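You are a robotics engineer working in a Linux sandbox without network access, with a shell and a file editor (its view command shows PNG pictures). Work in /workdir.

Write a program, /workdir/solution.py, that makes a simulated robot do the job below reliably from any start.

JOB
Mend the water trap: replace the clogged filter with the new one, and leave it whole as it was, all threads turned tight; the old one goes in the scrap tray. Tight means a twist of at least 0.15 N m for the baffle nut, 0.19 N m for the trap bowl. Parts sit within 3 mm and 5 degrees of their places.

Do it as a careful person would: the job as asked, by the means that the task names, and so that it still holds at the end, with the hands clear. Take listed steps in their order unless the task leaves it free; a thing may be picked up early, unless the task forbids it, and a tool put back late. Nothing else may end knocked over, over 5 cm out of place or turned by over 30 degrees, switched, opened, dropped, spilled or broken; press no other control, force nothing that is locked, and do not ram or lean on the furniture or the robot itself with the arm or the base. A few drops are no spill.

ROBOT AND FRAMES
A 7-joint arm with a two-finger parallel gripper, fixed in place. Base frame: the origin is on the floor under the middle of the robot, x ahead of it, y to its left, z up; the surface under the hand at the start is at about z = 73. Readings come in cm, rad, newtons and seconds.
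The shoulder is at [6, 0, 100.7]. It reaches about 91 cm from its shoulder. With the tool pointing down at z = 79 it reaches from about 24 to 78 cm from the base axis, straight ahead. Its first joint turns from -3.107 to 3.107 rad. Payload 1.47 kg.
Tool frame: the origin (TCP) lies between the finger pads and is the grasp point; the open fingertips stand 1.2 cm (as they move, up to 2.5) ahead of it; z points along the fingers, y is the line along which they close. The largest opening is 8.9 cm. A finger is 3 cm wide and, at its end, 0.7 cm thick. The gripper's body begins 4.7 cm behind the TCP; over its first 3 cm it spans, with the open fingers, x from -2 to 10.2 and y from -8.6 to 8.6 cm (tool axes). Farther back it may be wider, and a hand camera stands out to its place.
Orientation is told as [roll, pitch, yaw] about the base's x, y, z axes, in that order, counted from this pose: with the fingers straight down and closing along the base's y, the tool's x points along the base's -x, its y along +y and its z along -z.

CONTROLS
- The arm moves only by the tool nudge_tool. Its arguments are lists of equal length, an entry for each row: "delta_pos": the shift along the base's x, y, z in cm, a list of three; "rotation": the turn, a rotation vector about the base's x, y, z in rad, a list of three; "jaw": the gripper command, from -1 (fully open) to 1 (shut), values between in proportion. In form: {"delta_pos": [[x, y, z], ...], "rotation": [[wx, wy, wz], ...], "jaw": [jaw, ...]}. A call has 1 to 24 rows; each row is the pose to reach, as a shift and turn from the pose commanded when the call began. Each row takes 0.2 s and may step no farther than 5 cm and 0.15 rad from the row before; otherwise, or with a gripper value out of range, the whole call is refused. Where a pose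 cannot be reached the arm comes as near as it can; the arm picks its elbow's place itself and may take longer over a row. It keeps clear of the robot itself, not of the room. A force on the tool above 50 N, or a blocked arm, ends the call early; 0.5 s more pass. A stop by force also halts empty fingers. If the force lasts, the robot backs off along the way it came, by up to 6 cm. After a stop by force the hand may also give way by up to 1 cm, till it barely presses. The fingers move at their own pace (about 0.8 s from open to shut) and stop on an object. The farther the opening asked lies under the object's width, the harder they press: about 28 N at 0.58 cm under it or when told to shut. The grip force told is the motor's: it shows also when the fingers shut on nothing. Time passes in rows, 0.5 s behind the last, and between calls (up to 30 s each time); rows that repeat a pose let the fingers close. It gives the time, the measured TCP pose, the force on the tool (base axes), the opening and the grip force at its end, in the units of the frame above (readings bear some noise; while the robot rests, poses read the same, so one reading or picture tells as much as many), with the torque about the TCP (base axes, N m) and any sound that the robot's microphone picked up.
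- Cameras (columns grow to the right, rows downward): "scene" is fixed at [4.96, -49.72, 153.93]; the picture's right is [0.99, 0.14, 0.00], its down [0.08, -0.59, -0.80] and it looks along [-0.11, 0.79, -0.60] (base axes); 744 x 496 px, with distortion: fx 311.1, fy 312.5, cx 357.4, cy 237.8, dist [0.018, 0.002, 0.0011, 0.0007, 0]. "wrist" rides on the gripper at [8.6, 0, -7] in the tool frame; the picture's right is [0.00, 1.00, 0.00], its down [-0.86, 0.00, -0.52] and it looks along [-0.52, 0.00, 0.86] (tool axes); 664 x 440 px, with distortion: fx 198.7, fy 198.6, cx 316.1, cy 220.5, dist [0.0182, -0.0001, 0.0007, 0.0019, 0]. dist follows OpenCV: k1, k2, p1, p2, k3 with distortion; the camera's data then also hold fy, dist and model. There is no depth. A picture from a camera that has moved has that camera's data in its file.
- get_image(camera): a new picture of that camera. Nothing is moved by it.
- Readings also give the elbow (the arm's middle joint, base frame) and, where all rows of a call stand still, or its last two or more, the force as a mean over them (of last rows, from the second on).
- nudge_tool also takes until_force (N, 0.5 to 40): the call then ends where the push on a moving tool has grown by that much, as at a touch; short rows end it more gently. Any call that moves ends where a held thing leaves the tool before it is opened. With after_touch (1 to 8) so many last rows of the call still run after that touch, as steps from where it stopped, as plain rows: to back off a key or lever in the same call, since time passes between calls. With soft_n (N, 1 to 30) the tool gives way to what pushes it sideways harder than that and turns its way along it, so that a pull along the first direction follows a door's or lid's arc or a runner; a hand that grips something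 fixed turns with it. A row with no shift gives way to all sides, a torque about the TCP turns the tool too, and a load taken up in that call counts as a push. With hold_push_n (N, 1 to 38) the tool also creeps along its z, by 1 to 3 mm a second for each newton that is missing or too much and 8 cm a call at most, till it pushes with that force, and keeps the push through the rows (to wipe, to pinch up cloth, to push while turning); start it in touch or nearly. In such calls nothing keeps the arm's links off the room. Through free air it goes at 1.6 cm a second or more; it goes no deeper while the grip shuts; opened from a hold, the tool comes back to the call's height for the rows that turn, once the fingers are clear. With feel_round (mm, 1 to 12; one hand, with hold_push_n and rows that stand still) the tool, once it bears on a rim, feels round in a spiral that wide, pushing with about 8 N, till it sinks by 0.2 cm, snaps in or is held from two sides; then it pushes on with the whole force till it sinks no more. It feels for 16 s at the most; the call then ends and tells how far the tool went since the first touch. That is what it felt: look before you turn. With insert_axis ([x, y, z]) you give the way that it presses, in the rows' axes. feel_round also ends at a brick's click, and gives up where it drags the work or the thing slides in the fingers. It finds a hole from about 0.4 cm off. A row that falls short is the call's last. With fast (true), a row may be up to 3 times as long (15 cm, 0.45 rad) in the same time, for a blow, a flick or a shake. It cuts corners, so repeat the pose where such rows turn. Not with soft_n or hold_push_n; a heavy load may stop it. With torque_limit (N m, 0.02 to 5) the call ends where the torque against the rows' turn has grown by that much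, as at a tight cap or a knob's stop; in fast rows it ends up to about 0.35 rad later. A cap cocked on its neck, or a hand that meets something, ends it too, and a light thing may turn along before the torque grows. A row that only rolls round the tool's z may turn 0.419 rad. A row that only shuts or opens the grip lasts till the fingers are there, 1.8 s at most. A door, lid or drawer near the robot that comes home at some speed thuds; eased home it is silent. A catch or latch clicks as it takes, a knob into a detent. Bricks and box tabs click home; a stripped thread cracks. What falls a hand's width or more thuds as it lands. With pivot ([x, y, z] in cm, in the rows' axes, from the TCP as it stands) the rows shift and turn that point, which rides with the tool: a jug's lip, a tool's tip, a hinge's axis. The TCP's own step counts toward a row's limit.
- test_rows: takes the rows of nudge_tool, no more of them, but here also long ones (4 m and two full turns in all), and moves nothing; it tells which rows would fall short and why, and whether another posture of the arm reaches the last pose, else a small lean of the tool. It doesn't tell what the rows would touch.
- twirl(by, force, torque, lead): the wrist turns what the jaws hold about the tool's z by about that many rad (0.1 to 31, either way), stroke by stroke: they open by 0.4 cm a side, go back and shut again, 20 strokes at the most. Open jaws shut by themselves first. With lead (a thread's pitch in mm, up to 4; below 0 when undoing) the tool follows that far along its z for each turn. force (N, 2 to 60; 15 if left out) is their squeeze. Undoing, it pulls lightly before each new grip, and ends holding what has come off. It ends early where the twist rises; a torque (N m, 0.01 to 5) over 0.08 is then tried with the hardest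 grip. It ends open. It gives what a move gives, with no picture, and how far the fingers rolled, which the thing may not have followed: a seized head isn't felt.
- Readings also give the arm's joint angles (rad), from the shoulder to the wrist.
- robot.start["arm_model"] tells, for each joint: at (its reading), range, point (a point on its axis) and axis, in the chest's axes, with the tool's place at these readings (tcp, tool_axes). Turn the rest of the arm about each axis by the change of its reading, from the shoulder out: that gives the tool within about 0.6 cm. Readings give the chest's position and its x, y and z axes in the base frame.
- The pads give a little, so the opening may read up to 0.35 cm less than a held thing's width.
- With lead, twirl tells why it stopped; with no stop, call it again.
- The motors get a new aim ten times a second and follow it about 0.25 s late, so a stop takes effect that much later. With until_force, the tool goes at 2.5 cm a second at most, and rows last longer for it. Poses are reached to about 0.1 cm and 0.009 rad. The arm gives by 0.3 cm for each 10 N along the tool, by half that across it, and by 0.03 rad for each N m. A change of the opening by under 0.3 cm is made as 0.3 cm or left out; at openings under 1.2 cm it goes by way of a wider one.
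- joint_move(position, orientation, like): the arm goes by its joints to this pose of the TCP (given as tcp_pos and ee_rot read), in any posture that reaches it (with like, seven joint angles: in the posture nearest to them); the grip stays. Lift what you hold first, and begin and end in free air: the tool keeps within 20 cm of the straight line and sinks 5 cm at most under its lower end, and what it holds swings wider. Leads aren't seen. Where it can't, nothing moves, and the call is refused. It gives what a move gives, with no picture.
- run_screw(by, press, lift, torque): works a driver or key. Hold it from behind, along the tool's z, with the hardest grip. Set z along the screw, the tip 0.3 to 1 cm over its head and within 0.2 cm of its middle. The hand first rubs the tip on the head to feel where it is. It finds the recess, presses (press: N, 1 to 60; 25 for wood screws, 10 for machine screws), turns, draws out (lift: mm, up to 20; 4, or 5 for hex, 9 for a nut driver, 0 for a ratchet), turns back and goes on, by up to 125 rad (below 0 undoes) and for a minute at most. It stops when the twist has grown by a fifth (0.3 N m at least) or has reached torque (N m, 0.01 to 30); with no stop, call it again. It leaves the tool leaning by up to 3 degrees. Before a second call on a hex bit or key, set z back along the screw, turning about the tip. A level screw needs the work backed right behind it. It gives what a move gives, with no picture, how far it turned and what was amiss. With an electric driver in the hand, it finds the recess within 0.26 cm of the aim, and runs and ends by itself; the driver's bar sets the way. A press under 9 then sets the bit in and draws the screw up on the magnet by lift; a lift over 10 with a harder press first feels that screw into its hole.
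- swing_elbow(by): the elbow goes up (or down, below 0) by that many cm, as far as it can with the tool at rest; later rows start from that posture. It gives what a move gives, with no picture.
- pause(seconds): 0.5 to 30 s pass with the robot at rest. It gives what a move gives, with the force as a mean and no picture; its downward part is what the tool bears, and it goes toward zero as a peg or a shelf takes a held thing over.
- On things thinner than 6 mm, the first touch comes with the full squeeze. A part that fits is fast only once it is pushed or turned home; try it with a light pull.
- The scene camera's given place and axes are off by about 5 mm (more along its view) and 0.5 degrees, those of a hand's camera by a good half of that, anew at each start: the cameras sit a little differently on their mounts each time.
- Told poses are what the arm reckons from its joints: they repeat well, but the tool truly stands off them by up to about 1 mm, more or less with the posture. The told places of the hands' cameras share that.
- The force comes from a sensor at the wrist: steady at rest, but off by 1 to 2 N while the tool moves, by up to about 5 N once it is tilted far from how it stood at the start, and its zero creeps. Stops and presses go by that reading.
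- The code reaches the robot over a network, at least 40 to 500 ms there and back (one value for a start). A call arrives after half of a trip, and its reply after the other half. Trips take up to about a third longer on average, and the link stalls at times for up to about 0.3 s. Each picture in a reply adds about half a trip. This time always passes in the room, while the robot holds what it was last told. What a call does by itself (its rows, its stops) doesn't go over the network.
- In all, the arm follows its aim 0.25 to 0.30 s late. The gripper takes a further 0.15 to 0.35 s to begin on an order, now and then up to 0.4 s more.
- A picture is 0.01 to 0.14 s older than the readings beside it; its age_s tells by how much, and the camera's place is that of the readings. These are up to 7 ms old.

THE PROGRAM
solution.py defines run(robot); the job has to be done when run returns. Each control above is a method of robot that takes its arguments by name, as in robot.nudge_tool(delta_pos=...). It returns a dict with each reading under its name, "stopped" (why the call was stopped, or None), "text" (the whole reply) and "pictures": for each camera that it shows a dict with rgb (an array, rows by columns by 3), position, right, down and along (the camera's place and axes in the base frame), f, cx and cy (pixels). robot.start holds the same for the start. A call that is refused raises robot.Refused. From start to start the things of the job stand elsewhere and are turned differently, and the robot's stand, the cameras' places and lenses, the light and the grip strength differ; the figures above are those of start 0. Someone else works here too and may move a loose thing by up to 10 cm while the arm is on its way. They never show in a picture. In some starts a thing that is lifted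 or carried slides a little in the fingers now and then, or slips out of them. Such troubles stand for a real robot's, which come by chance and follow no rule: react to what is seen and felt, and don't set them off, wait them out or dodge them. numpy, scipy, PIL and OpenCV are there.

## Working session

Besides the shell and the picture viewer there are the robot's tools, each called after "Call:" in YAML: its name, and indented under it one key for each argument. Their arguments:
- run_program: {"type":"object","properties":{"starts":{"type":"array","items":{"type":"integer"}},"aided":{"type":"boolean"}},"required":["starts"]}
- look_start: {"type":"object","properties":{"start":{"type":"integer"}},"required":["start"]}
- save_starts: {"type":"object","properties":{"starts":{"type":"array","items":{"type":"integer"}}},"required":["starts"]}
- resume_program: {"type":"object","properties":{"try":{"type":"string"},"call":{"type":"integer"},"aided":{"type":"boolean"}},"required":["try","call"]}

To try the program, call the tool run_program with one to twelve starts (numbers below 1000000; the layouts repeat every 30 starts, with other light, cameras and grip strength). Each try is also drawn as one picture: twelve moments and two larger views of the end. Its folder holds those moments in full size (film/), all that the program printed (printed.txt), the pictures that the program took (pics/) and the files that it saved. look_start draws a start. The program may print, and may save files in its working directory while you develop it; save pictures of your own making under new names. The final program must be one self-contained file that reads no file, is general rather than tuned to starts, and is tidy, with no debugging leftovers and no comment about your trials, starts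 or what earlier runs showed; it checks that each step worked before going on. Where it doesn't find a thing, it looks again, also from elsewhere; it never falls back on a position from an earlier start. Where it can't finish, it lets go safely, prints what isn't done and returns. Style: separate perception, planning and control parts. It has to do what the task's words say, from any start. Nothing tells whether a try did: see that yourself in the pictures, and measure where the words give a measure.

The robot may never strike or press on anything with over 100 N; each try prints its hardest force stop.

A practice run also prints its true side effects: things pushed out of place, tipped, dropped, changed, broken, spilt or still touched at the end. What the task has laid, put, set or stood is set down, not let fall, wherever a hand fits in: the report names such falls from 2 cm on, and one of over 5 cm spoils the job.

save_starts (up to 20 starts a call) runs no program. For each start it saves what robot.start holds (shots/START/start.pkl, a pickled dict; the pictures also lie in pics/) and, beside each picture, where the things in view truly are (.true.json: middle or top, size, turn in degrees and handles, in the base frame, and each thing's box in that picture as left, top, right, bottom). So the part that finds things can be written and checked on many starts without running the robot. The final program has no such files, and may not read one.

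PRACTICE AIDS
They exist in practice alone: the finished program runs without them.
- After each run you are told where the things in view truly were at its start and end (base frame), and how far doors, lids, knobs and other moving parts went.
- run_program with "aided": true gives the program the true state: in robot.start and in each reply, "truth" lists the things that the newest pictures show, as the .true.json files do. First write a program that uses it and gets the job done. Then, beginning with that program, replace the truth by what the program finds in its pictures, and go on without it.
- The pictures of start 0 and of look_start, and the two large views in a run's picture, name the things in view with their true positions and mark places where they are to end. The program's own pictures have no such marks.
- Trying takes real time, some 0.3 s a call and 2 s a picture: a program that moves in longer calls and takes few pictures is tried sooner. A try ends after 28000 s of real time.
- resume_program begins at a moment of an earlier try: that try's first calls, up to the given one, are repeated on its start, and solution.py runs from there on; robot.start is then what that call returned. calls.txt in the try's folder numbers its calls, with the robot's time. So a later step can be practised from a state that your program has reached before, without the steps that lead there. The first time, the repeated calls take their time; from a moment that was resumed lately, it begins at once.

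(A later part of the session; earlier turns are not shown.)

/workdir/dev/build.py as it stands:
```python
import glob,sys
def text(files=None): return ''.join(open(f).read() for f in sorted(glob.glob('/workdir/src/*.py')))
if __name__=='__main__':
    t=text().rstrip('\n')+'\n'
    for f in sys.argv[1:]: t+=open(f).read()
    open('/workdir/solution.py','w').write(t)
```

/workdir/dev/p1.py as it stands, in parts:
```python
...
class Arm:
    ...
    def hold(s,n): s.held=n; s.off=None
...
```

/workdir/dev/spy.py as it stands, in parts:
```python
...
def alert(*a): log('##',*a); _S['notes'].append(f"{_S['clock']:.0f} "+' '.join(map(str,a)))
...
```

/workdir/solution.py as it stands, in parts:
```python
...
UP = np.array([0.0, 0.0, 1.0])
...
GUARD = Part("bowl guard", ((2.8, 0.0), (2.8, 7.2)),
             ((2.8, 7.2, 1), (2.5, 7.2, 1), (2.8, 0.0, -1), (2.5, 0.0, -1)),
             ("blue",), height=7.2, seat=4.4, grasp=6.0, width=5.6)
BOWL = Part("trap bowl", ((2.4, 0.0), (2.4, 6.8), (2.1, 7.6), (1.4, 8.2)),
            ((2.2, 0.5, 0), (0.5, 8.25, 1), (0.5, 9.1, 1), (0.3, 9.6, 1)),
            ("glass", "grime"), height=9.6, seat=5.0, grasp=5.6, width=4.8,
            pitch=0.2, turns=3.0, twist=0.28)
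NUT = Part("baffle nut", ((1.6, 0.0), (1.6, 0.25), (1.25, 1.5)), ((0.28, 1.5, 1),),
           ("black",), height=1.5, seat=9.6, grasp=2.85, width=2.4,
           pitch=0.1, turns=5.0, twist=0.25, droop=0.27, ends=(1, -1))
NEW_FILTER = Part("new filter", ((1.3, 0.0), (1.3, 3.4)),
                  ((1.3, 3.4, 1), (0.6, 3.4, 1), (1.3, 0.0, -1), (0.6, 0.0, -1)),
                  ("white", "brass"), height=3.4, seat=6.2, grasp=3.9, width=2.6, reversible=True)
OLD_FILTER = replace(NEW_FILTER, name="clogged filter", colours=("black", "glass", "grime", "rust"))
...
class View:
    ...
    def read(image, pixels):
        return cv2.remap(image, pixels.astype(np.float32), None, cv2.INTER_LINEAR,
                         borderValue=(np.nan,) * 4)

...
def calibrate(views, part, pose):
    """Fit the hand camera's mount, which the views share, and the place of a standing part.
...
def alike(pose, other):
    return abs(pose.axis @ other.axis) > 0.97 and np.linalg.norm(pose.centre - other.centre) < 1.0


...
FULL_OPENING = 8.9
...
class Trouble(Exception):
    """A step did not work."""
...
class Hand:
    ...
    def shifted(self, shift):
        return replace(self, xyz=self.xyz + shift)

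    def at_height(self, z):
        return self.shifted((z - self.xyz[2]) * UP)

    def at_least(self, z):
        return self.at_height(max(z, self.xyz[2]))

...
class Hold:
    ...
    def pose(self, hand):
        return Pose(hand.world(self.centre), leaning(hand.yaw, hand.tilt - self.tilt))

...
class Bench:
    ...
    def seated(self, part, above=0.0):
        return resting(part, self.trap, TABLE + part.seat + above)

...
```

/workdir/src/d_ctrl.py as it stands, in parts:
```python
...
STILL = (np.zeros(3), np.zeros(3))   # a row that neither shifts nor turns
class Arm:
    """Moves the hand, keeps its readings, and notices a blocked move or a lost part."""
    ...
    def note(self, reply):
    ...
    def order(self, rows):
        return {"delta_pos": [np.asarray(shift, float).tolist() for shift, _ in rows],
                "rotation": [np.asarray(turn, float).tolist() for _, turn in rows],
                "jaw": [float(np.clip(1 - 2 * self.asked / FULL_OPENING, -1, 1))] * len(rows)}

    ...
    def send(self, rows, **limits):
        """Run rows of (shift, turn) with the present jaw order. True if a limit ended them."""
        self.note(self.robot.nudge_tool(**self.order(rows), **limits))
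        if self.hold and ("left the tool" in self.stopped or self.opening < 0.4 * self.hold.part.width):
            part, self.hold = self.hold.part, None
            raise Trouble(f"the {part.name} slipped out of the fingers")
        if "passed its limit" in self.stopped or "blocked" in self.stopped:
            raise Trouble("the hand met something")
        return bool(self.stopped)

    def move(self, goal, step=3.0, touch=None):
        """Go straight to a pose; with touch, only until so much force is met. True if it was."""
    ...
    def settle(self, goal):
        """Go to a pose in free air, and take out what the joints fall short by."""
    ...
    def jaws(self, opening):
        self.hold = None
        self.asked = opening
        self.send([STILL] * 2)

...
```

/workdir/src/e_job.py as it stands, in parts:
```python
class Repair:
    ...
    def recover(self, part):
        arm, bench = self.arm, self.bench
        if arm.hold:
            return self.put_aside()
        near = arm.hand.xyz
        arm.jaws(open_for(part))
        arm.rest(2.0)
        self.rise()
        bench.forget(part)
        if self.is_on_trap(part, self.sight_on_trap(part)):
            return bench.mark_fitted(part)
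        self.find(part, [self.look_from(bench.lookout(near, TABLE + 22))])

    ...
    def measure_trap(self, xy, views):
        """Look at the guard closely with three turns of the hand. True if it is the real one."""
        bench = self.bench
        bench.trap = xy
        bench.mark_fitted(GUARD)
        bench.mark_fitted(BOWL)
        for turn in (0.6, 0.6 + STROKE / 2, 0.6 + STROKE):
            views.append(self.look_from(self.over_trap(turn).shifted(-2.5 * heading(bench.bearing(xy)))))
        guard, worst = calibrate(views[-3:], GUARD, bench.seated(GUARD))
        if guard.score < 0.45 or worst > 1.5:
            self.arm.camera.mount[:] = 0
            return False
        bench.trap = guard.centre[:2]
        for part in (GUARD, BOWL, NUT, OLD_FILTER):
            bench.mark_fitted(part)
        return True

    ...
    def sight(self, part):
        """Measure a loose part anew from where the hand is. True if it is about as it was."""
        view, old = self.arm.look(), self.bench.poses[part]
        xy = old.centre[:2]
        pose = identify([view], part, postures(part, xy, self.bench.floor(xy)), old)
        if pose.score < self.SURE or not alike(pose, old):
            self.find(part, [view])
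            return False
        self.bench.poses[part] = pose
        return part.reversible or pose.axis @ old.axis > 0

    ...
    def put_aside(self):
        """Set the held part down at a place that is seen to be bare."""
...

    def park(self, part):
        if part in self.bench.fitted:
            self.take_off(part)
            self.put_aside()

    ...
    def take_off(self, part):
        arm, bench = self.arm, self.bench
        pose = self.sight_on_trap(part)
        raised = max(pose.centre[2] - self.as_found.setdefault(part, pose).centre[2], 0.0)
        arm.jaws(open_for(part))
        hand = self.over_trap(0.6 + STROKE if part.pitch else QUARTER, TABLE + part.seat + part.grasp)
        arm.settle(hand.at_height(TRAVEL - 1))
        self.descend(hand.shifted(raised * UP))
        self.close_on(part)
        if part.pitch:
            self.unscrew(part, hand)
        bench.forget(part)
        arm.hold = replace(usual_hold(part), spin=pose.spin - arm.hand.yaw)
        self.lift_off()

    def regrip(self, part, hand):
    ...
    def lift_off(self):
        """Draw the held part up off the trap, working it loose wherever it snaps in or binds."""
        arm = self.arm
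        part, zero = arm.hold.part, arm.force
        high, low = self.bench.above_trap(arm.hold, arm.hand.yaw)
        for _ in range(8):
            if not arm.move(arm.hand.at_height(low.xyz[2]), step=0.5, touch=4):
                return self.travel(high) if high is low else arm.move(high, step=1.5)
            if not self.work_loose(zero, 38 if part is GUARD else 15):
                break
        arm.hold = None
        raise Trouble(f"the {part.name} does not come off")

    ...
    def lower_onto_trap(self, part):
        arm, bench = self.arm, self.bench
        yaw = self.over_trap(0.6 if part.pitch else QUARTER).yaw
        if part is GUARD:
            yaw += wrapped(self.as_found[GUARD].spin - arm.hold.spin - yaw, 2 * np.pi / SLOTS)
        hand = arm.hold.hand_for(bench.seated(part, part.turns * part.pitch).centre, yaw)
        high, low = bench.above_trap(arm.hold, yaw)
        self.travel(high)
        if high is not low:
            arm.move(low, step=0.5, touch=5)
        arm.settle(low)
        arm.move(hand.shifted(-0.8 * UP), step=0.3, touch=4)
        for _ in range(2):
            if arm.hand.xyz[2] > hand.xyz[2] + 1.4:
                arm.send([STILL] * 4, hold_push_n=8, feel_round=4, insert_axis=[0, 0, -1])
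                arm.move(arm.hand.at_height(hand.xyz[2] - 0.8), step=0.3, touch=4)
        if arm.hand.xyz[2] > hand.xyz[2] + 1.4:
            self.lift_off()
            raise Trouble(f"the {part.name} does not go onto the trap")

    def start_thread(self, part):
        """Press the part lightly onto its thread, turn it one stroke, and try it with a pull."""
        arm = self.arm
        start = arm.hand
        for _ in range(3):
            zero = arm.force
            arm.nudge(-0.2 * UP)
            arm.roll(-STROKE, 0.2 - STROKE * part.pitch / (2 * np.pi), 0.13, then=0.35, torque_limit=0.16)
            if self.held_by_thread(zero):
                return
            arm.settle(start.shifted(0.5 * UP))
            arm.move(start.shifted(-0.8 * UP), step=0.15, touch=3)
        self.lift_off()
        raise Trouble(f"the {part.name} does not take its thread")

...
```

```bash
cd /workdir; python3 - <<'EOF'
p='src/d_ctrl.py'; s=open(p).read()
s=s.replace("""        if "passed its limit" in self.stopped or "blocked" in self.stopped:
""","""        if "blocked" in self.stopped or ("passed its limit" in self.stopped and "until_force" not in limits):
""")
open(p,'w').write(s)
p='src/e_job.py'; s=open(p).read()
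s=s.replace("""        guard, worst = calibrate(views[-3:], GUARD, bench.seated(GUARD))
        if guard.score < 0.45 or worst > 1.5:
""","""        guard = calibrate(views[-3:], GUARD, bench.seated(GUARD))
        if guard.score < 1.3 * self.SURE:
""")
s=s.replace("""        if arm.hold:
            return self.put_aside()
        near""","""        if arm.hold:
            return self.empty_hand()
        near""")
s=s.replace("""        if pose.score < self.SURE or not alike(pose, old):""","""        if pose.score < self.SURE or not alike(part, pose, old):""")
s=s.replace("""    def park(self, part):""","""    def empty_hand(self):
        if np.linalg.norm(self.arm.hold.pose(self.arm.hand).centre[:2] - self.bench.trap) < 1.5:
            self.lift_off()
        self.put_aside()

    def park(self, part):""")
s=s.replace("""            if not arm.move(arm.hand.at_height(low.xyz[2]), step=0.5, touch=4):""","""            if not arm.move(arm.hand.at_least(low.xyz[2]), step=0.5, touch=4):""")
s=s.replace("""        arm.settle(low)
        arm.move(hand.shifted(-0.8 * UP), step=0.3, touch=4)
        for _ in range(2):
            if arm.hand.xyz[2] > hand.xyz[2] + 1.4:
                arm.send([STILL] * 4, hold_push_n=8, feel_round=4, insert_axis=[0, 0, -1])
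                arm.move(arm.hand.at_height(hand.xyz[2] - 0.8), step=0.3, touch=4)
        if arm.hand.xyz[2] > hand.xyz[2] + 1.4:
            self.lift_off()
            raise Trouble(f"the {part.name} does not go onto the trap")
""","""        arm.settle(low)
        if part.pitch and not arm.move(hand.shifted(0.9 * UP), step=0.3, touch=4):
            arm.settle(hand.shifted(0.9 * UP))
        for attempt in range(3):
            if attempt:
                arm.send([STILL] * 4, hold_push_n=8, feel_round=4, insert_axis=[0, 0, -1])
            goal = arm.hand if attempt else hand
            arm.move(goal.at_height(hand.xyz[2] - 0.8), step=0.2 if part.pitch else 0.3, touch=4)
            if arm.hand.xyz[2] < hand.xyz[2] + 1.4:
                return
        raise Trouble(f"the {part.name} does not go onto the trap")
""")
s=s.replace("""        self.lift_off()
        raise Trouble(f"the {part.name} does not take its thread")""","""        raise Trouble(f"the {part.name} does not take its thread")""")
s=s.replace("""        if arm.hold:
            self.put_aside()
        arm.jaws(max(""","""        if arm.hold:
            self.empty_hand()
        arm.jaws(max(""")
open(p,'w').write(s)
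EOF
cat > dev/drop.py <<'EOF'

# ---- dev: let go of carried parts on purpose, to exercise the recovery ----
_send=Arm.send
def _dsend(self,rows,**limits):
    if 'rng' not in _S:
        _S['rng']=rng=np.random.default_rng(int(abs(self.robot.start['pictures']['wrist']['f'])*1000))
        names=[p.name for p in (GUARD,BOWL,NUT,OLD_FILTER,NEW_FILTER)]
        _S['drops']={n:(1 if 'filter' in n else rng.integers(1,3)) for n in rng.choice(names,NDROP,replace=False)}
    rng=_S['rng']
    if self.hold and not limits and len(rows)>=4 and np.linalg.norm(np.asarray(rows[-1][0])[:2])>6:
        n=self.hold.part.name
        if n in _S['drops']:
            _S['drops'][n]-=1
            if _S['drops'][n]==0:
                k=int(rng.integers(1,len(rows)-1)); o=self.order(rows)
                o['jaw']=[1.0]*max(k-2,0)+[float(1-2*(self.hold.part.width+1.2)/FULL_OPENING)]*(len(rows)-max(k-2,0))
                r=self.robot.nudge_tool(**o); self.note(r); alert('DROP',n,'at',r['tcp_pos'],r['stopped'] and r['stopped'][8:50])
                self.note(self.robot.nudge_tool(**self.order([STILL]*2)))
                return _send(self,[STILL],**limits)
    return _send(self,rows,**limits)
Arm.send=_dsend
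NDROP=2
EOF
python3 dev/build.py dev/spy.py dev/drop.py; python3 -c "import ast;ast.parse(open('/workdir/solution.py').read())"
```

```text
(no output)
```

Call:
run_program:
  starts: [60,63,66,67,72,73,79,82,85,89]
  aided: true

```text
start 60: the program ran to its end; ended at 631 s after 318 calls; force stops 0; side effects: none; picture: runs/020_start60/film.png
truly, at the start (base frame, cm): new filter middle [59.4, 29.6, 74.7], turned 138.0 degrees; baffle nut middle [69.0, 25.0, 83.3], turned -90.0 degrees; trap bowl middle [69.0, 25.0, 82.8], turned -90.0 degrees; bowl guard middle [69.0, 25.0, 81.0], turned -90.0 degrees; scrap tray top [55.9, 20.7, 73.4], turned 99.0 degrees; scrap tray middle [55.9, 20.7, 74.1], turned 99.0 degrees
truly, at the end (base frame, cm): new filter middle [52.3, 27.1, 74.2], turned -97.0 degrees; baffle nut middle [44.6, 31.0, 73.7], turned -28.0 degrees; trap bowl middle [53.0, 5.6, 77.8], turned -159.0 degrees; bowl guard middle [67.1, 10.0, 76.6], turned -102.0 degrees; clogged filter middle [56.1, 20.4, 75.1], turned -36.0 degrees; scrap tray top [55.9, 20.7, 73.4], turned 99.0 degrees; water trap leaflet middle [90.9, 15.8, 86.3], turned -91.0 degrees; scrap tray middle [55.9, 20.7, 74.1], turned 99.0 degrees
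447 slide new filter [ -8.2  -14.77 -12.34] tilt 90 tcp [68.95, 24.93, 88.85]
447 DROP new filter at [68.95, 24.93, 88.85] None
450 trouble: the new filter slipped out of the fingers
516 trouble: there is no room for the hand
537 trouble: there is no room for the hand
558 trouble: there is no room for the hand
628 trouble: there is no room for the hand
628 stopped: giving up on the new filter. Not done: fit the new filter; fit the baffle nut; fit the trap bowl; fit the bowl guard; check the scrap tray
END stopped: giving up on the new filter. No 631.2 calls 318 cpu 31

start 63: the program ran to its end; ended at 1000 s after 568 calls; force stops 0; side effects: none; picture: runs/020_start63/film.png
truly, at the start (base frame, cm): new filter middle [72.6, 23.8, 74.7], turned -87.0 degrees; baffle nut middle [64.0, 20.0, 83.3], turned -90.0 degrees; trap bowl middle [64.0, 20.0, 82.8], turned -90.0 degrees; bowl guard middle [64.0, 20.0, 81.0], turned -90.0 degrees; scrap tray top [45.6, 22.5, 73.4], turned -95.0 degrees; scrap tray middle [45.6, 22.5, 74.1], turned -95.0 degrees
truly, at the end (base frame, cm): new filter middle [64.1, 20.0, 80.9], turned -49.0 degrees; baffle nut middle [64.0, 20.0, 83.3], turned -15.0 degrees; trap bowl middle [64.0, 20.0, 82.8], turned -86.0 degrees; bowl guard middle [26.3, 2.6, 75.8], turned -71.0 degrees; clogged filter middle [45.4, 22.6, 75.1], turned -55.0 degrees; scrap tray top [45.6, 22.5, 73.4], turned -95.0 degrees; scrap tray middle [45.6, 22.5, 74.1], turned -95.0 degrees
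419 slide new filter [-27.39   8.82 -13.44] tilt 90 tcp [62.01, -2.64, 86.97]
419 DROP new filter at [62.01, -2.64, 86.97] None
421 slide new filter [0.08 0.25 0.06] tilt 90 tcp [62.02, -2.62, 86.95]
422 trouble: the new filter slipped out of the fingers
916 slide bowl guard [  4.85 -41.49 -17.07] tilt 89 tcp [64.1, 20.08, 95.28]
916 DROP bowl guard at [64.1, 20.08, 95.28] None
918 slide bowl guard [-0.01  0.2  -0.16] tilt 90 tcp [64.1, 20.1, 95.38]
919 trouble: the bowl guard slipped out of the fingers
940 trouble: there is no room for the hand
END stopped: giving up on the bowl guard. No 999.5 calls 568 cpu 27

start 66: the program ran to its end; ended at 1111 s after 628 calls; force stops 0; side effects: none; picture: runs/020_start66/film.png
truly, at the start (base frame, cm): new filter middle [77.9, 9.5, 74.7], turned -60.0 degrees; baffle nut middle [69.0, 5.0, 83.3], turned -90.0 degrees; trap bowl middle [69.0, 5.0, 82.8], turned -90.0 degrees; bowl guard middle [69.0, 5.0, 81.0], turned -90.0 degrees; clogged filter middle [69.0, 5.0, 80.9], turned -90.0 degrees; scrap tray top [58.2, 6.9, 73.4], turned 95.0 degrees
truly, at the end (base frame, cm): new filter middle [69.0, 5.0, 80.9], turned 72.0 degrees; baffle nut middle [69.0, 5.0, 83.3], turned -9.0 degrees; trap bowl middle [69.0, 5.0, 82.8], turned -82.0 degrees; bowl guard middle [69.0, 5.0, 81.0], turned 30.0 degrees; clogged filter middle [58.0, 7.1, 75.1], turned -24.0 degrees; scrap tray top [58.2, 6.9, 73.4], turned 95.0 degrees; scrap tray middle [58.2, 6.9, 74.1], turned 95.0 degrees
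425 slide new filter [ 7.46 38.33 -9.87] tilt 90 tcp [43.47, 9.47, 86.97]
425 DROP new filter at [43.47, 9.47, 86.97] None
428 trouble: the new filter slipped out of the fingers
497 trouble: there is no room for the hand
964 slide bowl guard [ 12.29 -18.72 -16.37] tilt 180 tcp [69.11, 4.91, 95.36]
964 DROP bowl guard at [69.11, 4.91, 95.36] None
967 trouble: the bowl guard slipped out of the fingers
1012 MOVED bowl guard [62.6, -8.0, 75.7] -> [62.2, -8.1, 75.8] tilt 90 tcp [61.14, -6.26, 76.59] ['put_down']
END done: check the scrap tray 1110.8 calls 628 cpu 35

start 67: the program ran to its end; ended at 600 s after 343 calls; force stops 0; side effects: none; picture: runs/020_start67/film.png
truly, at the start (base frame, cm): new filter middle [82.2, 17.2, 74.7], turned -49.0 degrees; baffle nut middle [69.0, 20.0, 83.3], turned -90.0 degrees; trap bowl middle [69.0, 20.0, 82.8], turned -90.0 degrees; bowl guard middle [69.0, 20.0, 81.0], turned -90.0 degrees; clogged filter middle [69.0, 20.0, 80.9], turned -90.0 degrees; scrap tray top [52.7, 23.1, 73.4], turned -43.0 degrees
truly, at the end (base frame, cm): baffle nut middle [54.6, 38.3, 73.7], turned -29.0 degrees; trap bowl middle [45.0, 10.4, 77.8], turned -148.0 degrees; bowl guard middle [59.5, 8.9, 76.6], turned -97.0 degrees; clogged filter middle [52.5, 23.4, 75.1], turned -130.0 degrees; scrap tray top [52.7, 23.1, 73.4], turned -43.0 degrees; scrap tray middle [52.7, 23.1, 74.1], turned -43.0 degrees; water trap leaflet middle [80.6, -11.3, 86.3], turned -83.0 degrees
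405 trouble: there is no room for the hand
474 slide new filter [  3.64  22.43 -21.04] tilt 90 tcp [50.92, -3.54, 96.67]
474 DROP new filter at [50.92, -3.54, 96.67] None
477 trouble: the new filter slipped out of the fingers
548 trouble: there is no room for the hand
578 trouble: there is no room for the hand
596 trouble: there is no room for the hand
596 stopped: giving up on the new filter. Not done: fit the new filter; fit the baffle nut; fit the trap bowl; fit the bowl guard; check the scrap tray
END stopped: giving up on the new filter. No 599.5 calls 343 cpu 31

start 72: the program ran to its end; ended at 1086 s after 625 calls; force stops 0; side effects: none; picture: runs/020_start72/film.png
truly, at the start (base frame, cm): new filter middle [76.5, 23.5, 74.7], turned 177.0 degrees; baffle nut middle [69.0, 20.0, 83.3], turned -90.0 degrees; trap bowl middle [69.0, 20.0, 82.8], turned -90.0 degrees; bowl guard middle [69.0, 20.0, 81.0], turned -90.0 degrees; scrap tray top [51.2, 20.0, 73.4], turned -90.0 degrees
truly, at the end (base frame, cm): new filter middle [69.1, 20.0, 80.9], turned -50.0 degrees; baffle nut middle [69.0, 20.0, 83.3], turned 4.0 degrees; trap bowl middle [69.0, 20.0, 82.8], turned -84.0 degrees; bowl guard middle [69.0, 20.0, 81.0], turned -148.0 degrees; clogged filter middle [50.9, 20.0, 75.1], turned -43.0 degrees; scrap tray top [51.2, 20.0, 73.4], turned -90.0 degrees; scrap tray middle [51.2, 20.0, 74.1], turned -90.0 degrees
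411 trouble: there is no room for the hand
447 slide new filter [  2.31  37.62 -12.57] tilt 90 tcp [36.53, 15.72, 88.86]
447 DROP new filter at [36.53, 15.72, 88.86] None
450 trouble: the new filter slipped out of the fingers
767 MOVED baffle nut [46.5, 5.4, 73.7] -> [69.0, 20.0, 83.3] tilt 0 tcp [69.07, 19.99, 85.49] ['screw_tight.bafflenut']
967 slide bowl guard [ 30.36 -24.63 -17.19] tilt 90 tcp [69.04, 20.08, 95.32]
967 DROP bowl guard at [69.04, 20.08, 95.32] None
969 slide bowl guard [-0.24 -0.11 -0.01] tilt 90 tcp [69.05, 20.1, 95.28]
970 trouble: the bowl guard slipped out of the fingers
END done: check the scrap tray 1086.0 calls 625 cpu 34

start 73: the program ran to its end; ended at 1055 s after 628 calls; force stops 0; side effects: none; picture: runs/020_start73/film.png
truly, at the start (base frame, cm): new filter middle [80.2, 4.2, 74.7], turned -10.0 degrees; baffle nut middle [69.0, 5.0, 83.3], turned -90.0 degrees; trap bowl middle [69.0, 5.0, 82.8], turned -90.0 degrees; bowl guard middle [69.0, 5.0, 81.0], turned -90.0 degrees; scrap tray top [51.2, 5.0, 73.4], turned -90.0 degrees; scrap tray middle [51.2, 5.0, 74.1], turned -90.0 degrees
truly, at the end (base frame, cm): new filter middle [68.9, 5.0, 80.9], turned 72.0 degrees; baffle nut middle [69.0, 5.0, 83.3], turned -12.0 degrees; trap bowl middle [69.0, 5.0, 82.8], turned -77.0 degrees; bowl guard middle [69.0, 5.0, 81.0], turned -87.0 degrees; clogged filter middle [51.5, 5.0, 75.1], turned -26.0 degrees; scrap tray top [51.2, 5.0, 73.4], turned -90.0 degrees; scrap tray middle [51.2, 5.0, 74.1], turned -90.0 degrees
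89 slide bowl guard [-0.02  0.02 -0.28] tilt 0 tcp [69.22, 4.91, 84.68]
103 slide bowl guard [-0.04 -0.02 -0.36] tilt 1 tcp [69.23, 4.98, 88.54]
450 slide new filter [ 24.5   22.6  -15.36] tilt 0 tcp [46.38, 19.81, 86.93]
450 DROP new filter at [46.38, 19.81, 86.93] None
453 trouble: the new filter slipped out of the fingers
555 ['lower_onto_trap.newfilter'] stopped in row 4: it sank and bears again, or is held from two sides; the commanded pose is now the measured one ['the tool went since the first touch: [-0.17, -0.02, 0.02]']
565 MOVED baffle nut [46.0, -10.0, 73.7] -> [48.1, -2.9, 73.7] tilt 0 tcp [46.11, -10.11, 78.24] ['pick_up.bafflenut']
924 slide bowl guard [-15.     2.84 -17.28] tilt 90 tcp [69.08, 5.02, 95.42]
924 DROP bowl guard at [69.08, 5.02, 95.42] None
END done: check the scrap tray 1054.6 calls 628 cpu 39

start 79: the program ran to its end; ended at 1161 s after 623 calls; force stops 0; side effects: none; picture: runs/020_start79/film.png
truly, at the start (base frame, cm): new filter middle [80.8, 7.0, 74.7], turned 96.0 degrees; baffle nut middle [69.0, 5.0, 83.3], turned -90.0 degrees; trap bowl middle [69.0, 5.0, 82.8], turned -90.0 degrees; bowl guard middle [69.0, 5.0, 81.0], turned -90.0 degrees; scrap tray top [54.8, 8.6, 73.4], turned 35.0 degrees
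truly, at the end (base frame, cm): new filter middle [68.9, 5.1, 80.9], turned 162.0 degrees; baffle nut middle [69.0, 5.0, 83.3], turned -12.0 degrees; trap bowl middle [69.0, 5.0, 82.8], turned -78.0 degrees; bowl guard middle [69.0, 5.0, 81.0], turned 32.0 degrees; clogged filter middle [55.0, 8.4, 75.1], turned -85.0 degrees; scrap tray top [54.8, 8.6, 73.4], turned 35.0 degrees; scrap tray middle [54.8, 8.6, 74.1], turned 35.0 degrees
437 trouble: there is no room for the hand
476 slide new filter [27.42 20.04 -4.62] tilt 0 tcp [49.65, 21.68, 86.82]
476 DROP new filter at [49.65, 21.68, 86.82] None
478 slide new filter [-0.04 -0.   -0.23] tilt 0 tcp [49.64, 21.69, 86.81]
479 trouble: the new filter slipped out of the fingers
525 trouble: there is no room for the hand
594 ['lower_onto_trap.newfilter'] stopped in row 4: it sank and bears again, or is held from two sides; the commanded pose is now the measured one ['the tool went since the first touch: [-0.18, -0.03, 0.0]']
984 slide bowl guard [ 12.35 -12.9  -16.27] tilt 180 tcp [69.07, 5.06, 95.34]
984 DROP bowl guard at [69.07, 5.06, 95.34] None
END done: check the scrap tray 1160.8 calls 623 cpu 33

start 82: the program ran to its end; ended at 470 s after 279 calls; force stops 0; side effects: none; picture: runs/020_start82/film.png
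truly, at the start (base frame, cm): new filter middle [54.7, 13.2, 74.7], turned -150.0 degrees; baffle nut middle [64.0, 15.0, 83.3], turned -90.0 degrees; trap bowl middle [64.0, 15.0, 82.8], turned -90.0 degrees; bowl guard middle [64.0, 15.0, 81.0], turned -90.0 degrees; scrap tray top [46.2, 15.0, 73.4], turned -90.0 degrees; scrap tray middle [46.2, 15.0, 74.1], turned -90.0 degrees
truly, at the end (base frame, cm): new filter middle [55.7, 13.2, 74.7], turned -166.0 degrees; baffle nut middle [47.6, -0.1, 73.7], turned -67.0 degrees; trap bowl middle [57.0, 28.0, 77.8], turned -130.0 degrees; bowl guard middle [62.0, 0.4, 76.6], turned -105.0 degrees; clogged filter middle [46.1, 15.0, 75.1], turned -40.0 degrees; scrap tray top [46.2, 15.0, 73.4], turned -90.0 degrees; water trap leaflet middle [84.7, -7.6, 86.3], turned -92.0 degrees; scrap tray middle [46.2, 15.0, 74.1], turned -90.0 degrees
395 slide new filter [ -0.22  -8.53 -11.98] tilt 0 tcp [64.07, 15.12, 88.8]
395 DROP new filter at [64.07, 15.12, 88.8] None
397 trouble: the new filter slipped out of the fingers
414 trouble: there is no room for the hand
431 trouble: there is no room for the hand
449 trouble: there is no room for the hand
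466 trouble: there is no room for the hand
466 stopped: giving up on the new filter. Not done: fit the new filter; fit the baffle nut; fit the trap bowl; fit the bowl guard; check the scrap tray
END stopped: giving up on the new filter. No 469.5 calls 279 cpu 20

start 85: the program ran to its end; ended at 968 s after 597 calls; force stops 0; side effects: none; picture: runs/020_start85/film.png
truly, at the start (base frame, cm): new filter middle [71.6, 15.5, 74.7], turned 60.0 degrees; baffle nut middle [64.0, 20.0, 83.3], turned -90.0 degrees; trap bowl middle [64.0, 20.0, 82.8], turned -90.0 degrees; bowl guard middle [64.0, 20.0, 81.0], turned -90.0 degrees; clogged filter middle [64.0, 20.0, 80.9], turned -90.0 degrees; scrap tray top [47.1, 22.0, 73.4], turned -73.0 degrees; scrap tray middle [47.1, 22.0, 74.1], turned -73.0 degrees
truly, at the end (base frame, cm): baffle nut middle [64.0, 20.0, 83.3], turned 4.0 degrees; trap bowl middle [64.0, 20.0, 82.8], turned -81.0 degrees; bowl guard middle [64.0, 20.0, 81.0], turned -88.0 degrees; clogged filter middle [47.1, 22.0, 75.1], turned -30.0 degrees; scrap tray top [47.1, 22.0, 73.4], turned -73.0 degrees; scrap tray middle [47.1, 22.0, 74.1], turned -73.0 degrees
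384 slide new filter [  7.08   5.06 -12.35] tilt 90 tcp [63.93, 19.99, 88.82]
384 DROP new filter at [63.93, 19.99, 88.82] None
386 trouble: the new filter slipped out of the fingers
838 slide bowl guard [ 37.2  -17.82 -15.98] tilt 169 tcp [64.08, 20.06, 95.4]
838 DROP bowl guard at [64.08, 20.06, 95.4] None
840 trouble: the bowl guard slipped out of the fingers
871 MOVED bowl guard [59.7, -21.1, 77.2] -> [61.3, -20.9, 76.6] tilt 180 tcp [61.55, -20.09, 78.74] ['pick_up.bowlguard']
882 MOVED bowl guard [55.0, 8.5, 75.8] -> [54.4, 8.5, 75.8] tilt 90 tcp [55.03, 6.42, 76.56] ['put_down']
END done: check the scrap tray 967.8 calls 597 cpu 31

start 89: the program ran to its end; ended at 510 s after 303 calls; force stops 0; side effects: none; picture: runs/020_start89/film.png
truly, at the start (base frame, cm): new filter middle [80.1, -0.4, 74.7], turned 143.0 degrees; baffle nut middle [69.0, -5.0, 83.3], turned -90.0 degrees; trap bowl middle [69.0, -5.0, 82.8], turned -90.0 degrees; bowl guard middle [69.0, -5.0, 81.0], turned -90.0 degrees; scrap tray top [51.2, -5.0, 73.4], turned -90.0 degrees; scrap tray middle [51.2, -5.0, 74.1], turned -90.0 degrees
truly, at the end (base frame, cm): new filter middle [84.7, 4.3, 74.2], turned 156.0 degrees; baffle nut middle [47.0, 9.4, 73.7], turned -39.0 degrees; trap bowl middle [60.9, -17.1, 77.8], turned -155.0 degrees; bowl guard middle [61.5, 7.4, 76.6], turned -77.0 degrees; clogged filter middle [50.9, -5.0, 75.1], turned -155.0 degrees; scrap tray top [51.2, -5.0, 73.4], turned -90.0 degrees; scrap tray middle [51.2, -5.0, 74.1], turned -90.0 degrees; water trap leaflet middle [90.9, -28.4, 86.3], turned -87.0 degrees
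413 slide new filter [-40.4   23.35  -4.71] tilt 90 tcp [46.61, -19.8, 88.86]
413 DROP new filter at [46.61, -19.8, 88.86] None
416 trouble: the new filter slipped out of the fingers
441 MOVED water trap leaflet [89.4, -26.4, 86.3] -> [90.2, -27.5, 86.3] tilt 0 tcp [83.95, 2.5, 79.55] ['pick_up.newfilter']
443 MOVED water trap leaflet [90.2, -27.5, 86.3] -> [90.8, -28.3, 86.3] tilt 0 tcp [83.96, 2.55, 77.24] ['pick_up.newfilter']
443 trouble: the fingers met something on the way down
470 trouble: the fingers met something on the way down
490 trouble: there is no room for the hand
507 trouble: there is no room for the hand
END stopped: giving up on the new filter. No 510.2 calls 303 cpu 22
```

```bash
cd /workdir; for s in 67 72 79 66; do echo == $s; grep -B14 -m1 "no room" runs/020_start$s/log.txt | cut -c1-260; done
```

```text
== 67
 402.7 > refit.newfilter call 230
 402.7 >> get.newfilter call 230
 402.7 >>> pick_up.newfilter call 230
 404.7      231 nudge 2  [52.48, 23.58, 89.99] [0.002, 0.065] F [-0.19, 1.02, -0.2] M 0.0 o 4.16 q7 -2.592  
 404.7      232 would fall short: row 7, 8, 9, 10 (row 7: the arm is stretched; short by 3.1 cm and 3.822 rad; another posture of the arm reaches the last pose)
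 404.7      233 would fall short: row 8 (row 8: the arm is stretched; short by 3.1 cm and 4.067 rad; another posture of the arm reaches the last pose)
 404.7      234 would fall short: row 8 (row 8: the arm is stretched; short by 3.3 cm and 4.276 rad; another posture of the arm reaches the last pose)
 404.7      235 would fall short: row 7, 8 (row 7: the arm is stretched; short by 4.8 cm and 5.411 rad; another posture of the arm reaches the last pose)
 404.7      236 would fall short: row 7 (row 7: the arm is stretched; short by 4.6 cm and 5.044 rad; another posture of the arm reaches the last pose)
 404.7      237 would fall short: row 7 (row 7: the arm is stretched; short by 4.2 cm and 4.625 rad; another posture of the arm reaches the last pose)
 404.7      238 would fall short: row 7 (row 7: the arm is stretched; short by 4.0 cm and 4.416 rad; another posture of the arm reaches the last pose)
 404.7      239 would fall short: row 7 (row 7: the arm is stretched; short by 4.4 cm and 4.869 rad; another posture of the arm reaches the last pose)
 404.7      240 would fall short: row 7 (row 7: the arm is stretched; short by 4.4 cm and 4.869 rad; another posture of the arm reaches the last pose)
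 404.7      241 would fall short: row 7 (row 7: the arm is stretched; short by 3.0 cm and 3.718 rad; another posture of the arm reaches the last pose)
 404.7 ## trouble: there is no room for the hand
== 72
 407.0 >>> sight.cloggedfilter call 232
 407.0    = sight True [51.02 20.02 75.1 ] [0. 0. 1.] 1.23 err [0.12 0.02 0.  ]
 407.0 >> scrapped.cloggedfilter call 233
 409.2      234 nudge 5  [51.04, 20.07, 89.99] [-0.003, 0.017] F [0.4, 0.0, -0.5] M -0.01 o 4.16 q7 -2.63  
 409.2 >>> find_tray call 235
 409.2    = Board(xy=array([51., 20.]), yaw=np.float64(1.68), score=np.float64(0.627972885118624)) {'name': 'scrap tray', 'centre': [51.2, 20.0, 74.1], 'size': [10.0, 8.0, 2.2], 'yaw': -90.0, 'tilt': 0, 'foot_top_z': [73.0, 75.2]}
 409.2 >>> sight.cloggedfilter call 235
 409.2    = sight True [51.03 19.99 75.1 ] [0. 0. 1.] 1.16 err [ 0.13 -0.01  0.  ]
 409.2    = scrapped True
 409.2 done: put the clogged filter in the scrap tray
 409.2 > refit.newfilter call 236
 409.2 >> get.newfilter call 236
 409.2 >>> pick_up.newfilter call 236
 411.2      237 nudge 2  [51.04, 20.05, 89.98] [-0.003, 0.017] F [0.4, -0.03, -0.51] M 0.0 o 4.16 q7 -2.628  
 411.2 ## trouble: there is no room for the hand
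== 79
 430.7 >>> sight.cloggedfilter call 227
 430.7    = sight True [55.1  8.4 75.1] [0. 0. 1.] 1.03 err [0.1 0.  0. ]
 430.7 >> scrapped.cloggedfilter call 228
 434.4      229 nudge 11  [55.06, 8.44, 89.94] [-0.004, -0.234] F [-0.2, 0.0, 0.7] M 0.0 o 4.24 q7 -2.653  
 434.4 >>> find_tray call 230
 434.4    = Board(xy=array([55. ,  8.5]), yaw=np.float64(0.64), score=np.float64(0.8146873965946696)) {'name': 'scrap tray', 'centre': [54.8, 8.6, 74.1], 'size': [10.0, 8.0, 2.2], 'yaw': 35.0, 'tilt': 0, 'foot_top_z': [73.0, 75.2]}
 434.4 >>> sight.cloggedfilter call 230
 434.4    = sight True [55.06  8.47 75.1 ] [0. 0. 1.] 0.84 err [0.06 0.07 0.  ]
 434.4    = scrapped True
 434.4 done: put the clogged filter in the scrap tray
 434.4 > refit.newfilter call 231
 434.4 >> get.newfilter call 231
 434.4 >>> pick_up.newfilter call 231
 436.7      232 nudge 2  [55.06, 8.43, 89.93] [-0.004, -0.235] F [-0.31, -0.13, 0.43] M 0.01 o 4.24 q7 -2.651  
 436.7 ## trouble: there is no room for the hand
== 66
 458.2      259 nudge 14  [70.16, -0.84, 91.52] [0.004, -2.415] F [0.3, 0.4, -0.3] M 0.01 o 4.17 q7 -0.817  
 463.1      261 nudge 19  [48.99, 4.98, 101.87] [-0.003, -0.29] F [0.4, 0.1, -0.2] M 0.01 o 4.17 q7 -2.728  
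 468.3      263 nudge 16  [21.32, -27.35, 91.46] [0.002, -1.957] F [0.2, 0.1, -0.2] M 0.01 o 4.17 q7 -2.009  
 472.2      265 nudge 14  [21.37, -27.37, 91.39] [0.001, 2.826] F [0.3, 0.1, -0.1] M 0.0 o 4.17 q7 -0.658  
 477.8      267 nudge 19  [68.01, -31.54, 91.42] [0.0, -1.375] F [0.0, 0.2, -0.3] M 0.0 o 4.17 q7 -2.215  
 481.7      269 nudge 14  [67.99, -31.5, 91.45] [0.0, -2.873] F [0.3, -0.1, -0.1] M 0.01 o 4.17 q7 -0.778  
 485.9      271 nudge 14  [62.97, 4.95, 101.92] [0.003, -2.815] F [0.3, -0.1, -0.1] M 0.01 o 4.17 q7 -0.241  
 491.5      273 nudge 17  [75.91, -1.36, 91.46] [-0.002, -0.916] F [0.0, -0.5, 0.0] M 0.01 o 4.17 q7 -2.182  
 495.4      275 nudge 14  [75.85, -1.27, 91.36] [-0.002, -2.421] F [0.0, 0.0, -0.2] M 0.01 o 4.17 q7 -0.731  
 495.4    = find None [80.95 -1.27 74.3 ] [0.2  0.98 0.  ] 0.37 err [ -1.25 -13.97   0.1 ]
 495.4 > refit.newfilter call 276
 495.4 >> get.newfilter call 276
 495.4 >>> pick_up.newfilter call 276
 497.1      277 nudge 2  [75.85, -1.27, 91.38] [-0.002, -2.419] F [0.15, -0.06, -0.26] M 0.01 o 4.17 q7 -0.733  
 497.1 ## trouble: there is no room for the hand
```

```bash
cd /workdir; for s in 60 63 66 67 72 73 79 82 85 89; do echo == $s; grep -E "= find |= trap|##" runs/020_start$s/log.txt | sed -e 's/np.float64//g; s/array//g' | cut -c1-250 | grep -v "## slide" | head -14; done
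```

```text
== 60
  31.2    = find None [59.19 29.53 74.7 ] [0. 0. 1.] 1.01 err [-0.21 -0.07  0.  ]
  31.2    = trap [68.88 25.06] mount [-0.04  0.1  -0.1   0.01 -0.   -0.  ] Board(xy=([56. , 20.5]), yaw=(1.76), score=(0.8496904100611183)) Board(xy=([81.5, 15.5]), yaw=(6.661338147750939e-16), score=(1.5150344301908911)) {'new filter': ([59.4, 29.6,
 446.9 ## DROP new filter at [68.95, 24.93, 88.85] None
 449.8 ## trouble: the new filter slipped out of the fingers
 513.6    = find None [82.15 -3.31 74.3 ] [0.14 0.99 0.  ] 0.5 err [ 29.85 -30.41   0.1 ]
 515.8 ## trouble: there is no room for the hand
 534.9    = find None [82.34 -3.33 74.3 ] [0.34 0.94 0.  ] 0.43 err [ 30.04 -30.43   0.1 ]
 537.2 ## trouble: there is no room for the hand
 556.2    = find None [82.06 -3.27 74.3 ] [0.2  0.98 0.  ] 0.45 err [ 29.76 -30.37   0.1 ]
 558.4 ## trouble: there is no room for the hand
 625.2    = find None [82.05 -3.24 74.3 ] [0.14 0.99 0.  ] 0.5 err [ 29.75 -30.34   0.1 ]
 627.5 ## trouble: there is no room for the hand
 627.5 ## stopped: giving up on the new filter. Not done: fit the new filter; fit the baffle nut; fit the trap bowl; fit the bowl guard; check the scrap tray
== 63
  27.4    = find None [72.68 23.74 74.7 ] [0. 0. 1.] 1.06 err [ 0.08 -0.06  0.  ]
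  27.4    = trap [64.11 20.05] mount [-0.21  0.01  0.53  0.01  0.   -0.  ] Board(xy=([46. , 22.5]), yaw=(1.44), score=(0.7760092569762672)) Board(xy=([71. , -9.5]), yaw=(-0.15999999999999948), score=(1.8251282872954897)) {'new filter': ([72.6, 23.8, 
 419.0 ## DROP new filter at [62.01, -2.64, 86.97] None
 421.6 ## trouble: the new filter slipped out of the fingers
 441.0    = find None [72.33 25.57 74.3 ] [0.12 0.99 0.  ] 0.63 err [ 0.12 -0.03  0.1 ]
 916.0 ## DROP bowl guard at [64.1, 20.08, 95.28] None
 919.2 ## trouble: the bowl guard slipped out of the fingers
 938.7    = find None [26.4   2.63 75.8 ] [-0.95 -0.32 -0.  ] 1.24 err [0.1  0.03 0.  ]
 940.5 ## trouble: there is no room for the hand
 957.3    = find None [26.41  2.67 75.8 ] [-0.95 -0.32 -0.  ] 1.23 err [0.11 0.07 0.  ]
 959.1 ## trouble: there is no room for the hand
 975.8    = find None [26.41  2.64 75.8 ] [-0.95 -0.32 -0.  ] 1.24 err [0.11 0.04 0.  ]
 977.6 ## trouble: there is no room for the hand
 994.2    = find None [26.4   2.63 75.8 ] [-0.95 -0.32 -0.  ] 1.24 err [0.1  0.03 0.  ]
== 66
  26.2    = find None [77.94  9.35 74.7 ] [0. 0. 1.] 1.14 err [ 0.04 -0.15  0.  ]
  26.2    = trap [69.05  4.97] mount [-0.09 -0.41 -0.25  0.   -0.   -0.  ] Board(xy=([58. ,  6.5]), yaw=(1.68), score=(0.7308196136505909)) Board(xy=([ 78. , -21.5]), yaw=(-0.11999999999999944), score=(1.81160511860522)) {'new filter': ([77.9, 9.5, 7
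 425.1 ## DROP new filter at [43.47, 9.47, 86.97] None
 427.7 ## trouble: the new filter slipped out of the fingers
 495.4    = find None [80.95 -1.27 74.3 ] [0.2  0.98 0.  ] 0.37 err [ -1.25 -13.97   0.1 ]
 497.1 ## trouble: there is no room for the hand
 513.8    = find None [82.32 12.66 74.3 ] [0.79 0.62 0.  ] 0.61 err [ 0.12 -0.04  0.1 ]
 963.6 ## DROP bowl guard at [69.11, 4.91, 95.36] None
 966.6 ## trouble: the bowl guard slipped out of the fingers
 983.0    = find None [51.68 -9.24 76.6 ] [-0. -0. -1.] 1.09 err [-0.02 -0.04  0.  ]
1012.0 ## MOVED bowl guard [62.6, -8.0, 75.7] -> [62.2, -8.1, 75.8] tilt 90 tcp [61.14, -6.26, 76.59] ['put_down']
== 67
  26.3    = find None [82.4  17.17 74.7 ] [0. 0. 1.] 1.04 err [ 0.2  -0.03  0.  ]
  26.3    = trap [69.03 20.17] mount [ 0.11 -0.08 -0.04  0.01 -0.   -0.  ] Board(xy=([52.5, 23. ]), yaw=(2.4), score=(0.7870723259791356)) Board(xy=([ 71. , -12.5]), yaw=(0.12000000000000077), score=(1.7562388768393482)) {'new filter': ([82.2, 17.2, 
 404.7 ## trouble: there is no room for the hand
 449.0    = find None [82.24 17.26 74.7 ] [0. 0. 1.] 1.05 err [0.04 0.06 0.  ]
 474.4 ## DROP new filter at [50.92, -3.54, 96.67] None
 477.0 ## trouble: the new filter slipped out of the fingers
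 546.8    = find None [85.9   9.03 74.3 ] [-0.12  0.99  0.  ] 0.35 err [12.    6.43 -0.2 ]
 548.5 ## trouble: there is no room for the hand
 575.9    = find None [85.94  9.02 74.3 ] [-0.12  0.99  0.  ] 0.35 err [12.04  6.42 -0.2 ]
 577.8 ## trouble: there is no room for the hand
 594.2    = find None [85.94  9.   74.3 ] [-0.12  0.99  0.  ] 0.35 err [12.04  6.4  -0.2 ]
 596.2 ## trouble: there is no room for the hand
 596.2 ## stopped: giving up on the new filter. Not done: fit the new filter; fit the baffle nut; fit the trap bowl; fit the bowl guard; check the scrap tray
== 72
  25.6    = find None [83.39 25.35 74.3 ] [0.12 0.99 0.  ] 0.41 err [ 6.89  1.85 -0.4 ]
  25.6    = trap [69.14 20.04] mount [ 0.23 -0.17 -0.37  0.01 -0.    0.  ] Board(xy=([51., 20.]), yaw=(1.6), score=(0.7973642179038858)) Board(xy=([81.5,  5.5]), yaw=(-0.0799999999999994), score=(1.5031548188168333)) {'new filter': ([76.5, 23.5, 74.7
 411.2 ## trouble: there is no room for the hand
 430.0    = find None [76.65 23.53 74.7 ] [0. 0. 1.] 1.0 err [0.15 0.03 0.  ]
 447.1 ## DROP new filter at [36.53, 15.72, 88.86] None
 449.8 ## trouble: the new filter slipped out of the fingers
 513.5    = find None [70.07 33.51 74.3 ] [0.39 0.92 0.  ] 0.61 err [ 0.27 -0.09  0.1 ]
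 767.1 ## MOVED baffle nut [46.5, 5.4, 73.7] -> [69.0, 20.0, 83.3] tilt 0 tcp [69.07, 19.99, 85.49] ['screw_tight.bafflenut']
 966.8 ## DROP bowl guard at [69.04, 20.08, 95.32] None
 969.5 ## trouble: the bowl guard slipped out of the fingers
 989.6    = find None [ 54.84 -16.31  75.8 ] [-0.6 -0.8 -0. ] 1.14 err [ 0.14 -0.01  0.  ]
== 73
  69.8    = find None [80.35  4.1  74.7 ] [0. 0. 1.] 0.99 err [ 0.15 -0.1   0.  ]
  69.8    = trap [69.09  4.96] mount [-0.13  0.08 -0.06  0.01  0.   -0.  ] Board(xy=([51.5,  5. ]), yaw=(1.6), score=(0.8607160676379386)) Board(xy=([ 73. , -21.5]), yaw=(-0.3199999999999996), score=(1.7278717368040162)) {'new filter': ([80.2, 4.2, 7
 450.0 ## DROP new filter at [46.38, 19.81, 86.93] None
 452.6 ## trouble: the new filter slipped out of the fingers
 504.6    = find None [78.69  4.83 74.7 ] [0. 0. 1.] 1.03 err [ 0.09 -0.07  0.  ]
 555.2 ## ['lower_onto_trap.newfilter'] stopped in row 4: it sank and bears again, or is held from two sides; the commanded pose is now the measured one ['the tool went since the first touch: [-0.17, -0.02, 0.02]']
 565.3 ## MOVED baffle nut [46.0, -10.0, 73.7] -> [48.1, -2.9, 73.7] tilt 0 tcp [46.11, -10.11, 78.24] ['pick_up.bafflenut']
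 574.3    = find None [48.32 -2.68 73.75] [0. 0. 1.] 1.1 err [ 0.12 -0.08  0.05]
 923.6 ## DROP bowl guard at [69.08, 5.02, 95.42] None
 926.5 ## trouble: the bowl guard slipped out of the fingers
 941.1    = find None [69.85 20.19 75.8 ] [0.69 0.72 0.  ] 1.03 err [ 0.15 -0.21  0.  ]
== 79
  30.8    = find None [ 80.82 -38.93  74.3 ] [0.5  0.87 0.  ] 0.34 err [  0.02 -45.93  -0.4 ]
  30.8    = trap [69.06  5.08] mount [-0.05  0.01 -0.11  0.01 -0.   -0.  ] Board(xy=([55. ,  8.5]), yaw=(0.64), score=(0.8737017411772801)) Board(xy=([ 80.5, -21.5]), yaw=(-0.03999999999999937), score=(1.6891590004755317)) {'new filter': ([80.8, 7.0,
 436.7 ## trouble: there is no room for the hand
 456.7    = find None [80.89  6.99 74.7 ] [0. 0. 1.] 0.92 err [ 0.09 -0.01  0.  ]
 476.0 ## DROP new filter at [49.65, 21.68, 86.82] None
 478.8 ## trouble: the new filter slipped out of the fingers
 523.0    = find None [82.24  0.03 74.3 ] [0.14 0.99 0.  ] 0.33 err [ 3.04 -7.87 -0.4 ]
 524.9 ## trouble: there is no room for the hand
 542.1    = find None [79.33  7.85 74.7 ] [0. 0. 1.] 0.96 err [ 0.13 -0.05  0.  ]
 594.3 ## ['lower_onto_trap.newfilter'] stopped in row 4: it sank and bears again, or is held from two sides; the commanded pose is now the measured one ['the tool went since the first touch: [-0.18, -0.03, 0.0]']
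 983.6 ## DROP bowl guard at [69.07, 5.06, 95.34] None
 986.9 ## trouble: the bowl guard slipped out of the fingers
1003.5    = find None [57.56 -8.42 76.6 ] [-0. -0. -1.] 0.99 err [ 0.06 -0.02  0.  ]
1033.5 ## MOVED bowl guard [59.0, -5.5, 75.8] -> [58.7, -6.3, 75.7] tilt 90 tcp [57.03, -4.64, 76.69] ['put_down']
== 82
  26.1    = find None [54.65 13.24 74.7 ] [0. 0. 1.] 1.08 err [-0.05  0.04  0.  ]
  26.1    = trap [64.03 15.11] mount [-0.07 -0.13 -0.24  0.01  0.    0.  ] Board(xy=([46., 15.]), yaw=(1.6), score=(0.8715992018477147)) Board(xy=([75.5, -8.5]), yaw=(-0.03999999999999937), score=(1.7582781321169756)) {'new filter': ([54.7, 13.2, 74.
 394.7 ## DROP new filter at [64.07, 15.12, 88.8] None
 397.2 ## trouble: the new filter slipped out of the fingers
 412.3    = find None [76.76 12.12 74.3 ] [0.06 1.   0.  ] 0.37 err [21.06 -1.08 -0.4 ]
 413.9 ## trouble: there is no room for the hand
 429.8    = find None [76.86 12.1  74.3 ] [0.04 1.   0.  ] 0.37 err [21.16 -1.1  -0.4 ]
 431.4 ## trouble: there is no room for the hand
 447.3    = find None [76.76 12.11 74.3 ] [0.04 1.   0.  ] 0.37 err [21.06 -1.09 -0.4 ]
 448.9 ## trouble: there is no room for the hand
 464.6    = find None [76.81 12.08 74.3 ] [0.04 1.   0.  ] 0.38 err [21.11 -1.12 -0.4 ]
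 466.2 ## trouble: there is no room for the hand
 466.2 ## stopped: giving up on the new filter. Not done: fit the new filter; fit the baffle nut; fit the trap bowl; fit the bowl guard; check the scrap tray
== 85
  25.6    = find None [71.6  15.46 74.7 ] [0. 0. 1.] 0.97 err [-0.   -0.04  0.  ]
  25.6    = trap [64.   20.03] mount [ 0.14 -0.26  0.27  0.    0.    0.  ] Board(xy=([47., 22.]), yaw=(1.84), score=(0.8527820357962738)) Board(xy=([76.5,  9. ]), yaw=(-0.03999999999999937), score=(1.5589259337108163)) {'new filter': ([71.6, 15.5, 74
 383.7 ## DROP new filter at [63.93, 19.99, 88.82] None
 386.1 ## trouble: the new filter slipped out of the fingers
 409.1    = find None [71.06 14.95 74.3 ] [ 0.99 -0.12  0.  ] 0.6 err [-0.04  0.05  0.1 ]
 837.7 ## DROP bowl guard at [64.08, 20.06, 95.4] None
 840.5 ## trouble: the bowl guard slipped out of the fingers
 856.7    = find None [ 61.19 -20.83  76.6 ] [-0. -0. -1.] 1.07 err [ 1.49  0.27 -0.6 ]
 871.1 ## MOVED bowl guard [59.7, -21.1, 77.2] -> [61.3, -20.9, 76.6] tilt 180 tcp [61.55, -20.09, 78.74] ['pick_up.bowlguard']
 881.8 ## MOVED bowl guard [55.0, 8.5, 75.8] -> [54.4, 8.5, 75.8] tilt 90 tcp [55.03, 6.42, 76.56] ['put_down']
== 89
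  26.5    = find None [80.3  -0.36 74.7 ] [0. 0. 1.] 1.12 err [0.2  0.04 0.  ]
  26.5    = trap [69.14 -4.91] mount [ 0.2  -0.34  0.23  0.   -0.   -0.  ] Board(xy=([51.5, -5. ]), yaw=(1.6), score=(0.8077707371593005)) Board(xy=([ 81., -31.]), yaw=(0.08000000000000074), score=(1.5894620425864998)) {'new filter': ([80.1, -0.4, 74
 413.1 ## DROP new filter at [46.61, -19.8, 88.86] None
 415.6 ## trouble: the new filter slipped out of the fingers
 434.6    = find None [84.81  4.25 74.3 ] [0.5  0.87 0.  ] 0.65 err [ 0.11 -0.05  0.1 ]
 440.6 ## MOVED water trap leaflet [89.4, -26.4, 86.3] -> [90.2, -27.5, 86.3] tilt 0 tcp [83.95, 2.5, 79.55] ['pick_up.newfilter']
 443.0 ## MOVED water trap leaflet [90.2, -27.5, 86.3] -> [90.8, -28.3, 86.3] tilt 0 tcp [83.96, 2.55, 77.24] ['pick_up.newfilter']
 443.0 ## trouble: the fingers met something on the way down
 460.8    = find None [84.76  4.26 74.3 ] [0.5  0.87 0.  ] 0.66 err [ 0.06 -0.04  0.1 ]
 469.6 ## trouble: the fingers met something on the way down
 488.0    = find None [81.54 -9.67 74.3 ] [-0.08  1.    0.  ] 0.33 err [ -3.16 -13.97   0.1 ]
 489.6 ## trouble: there is no room for the hand
 505.4    = find None [84.82  4.26 74.3 ] [0.45 0.9  0.  ] 0.63 err [ 0.12 -0.04  0.1 ]
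 506.9 ## trouble: there is no room for the hand
```

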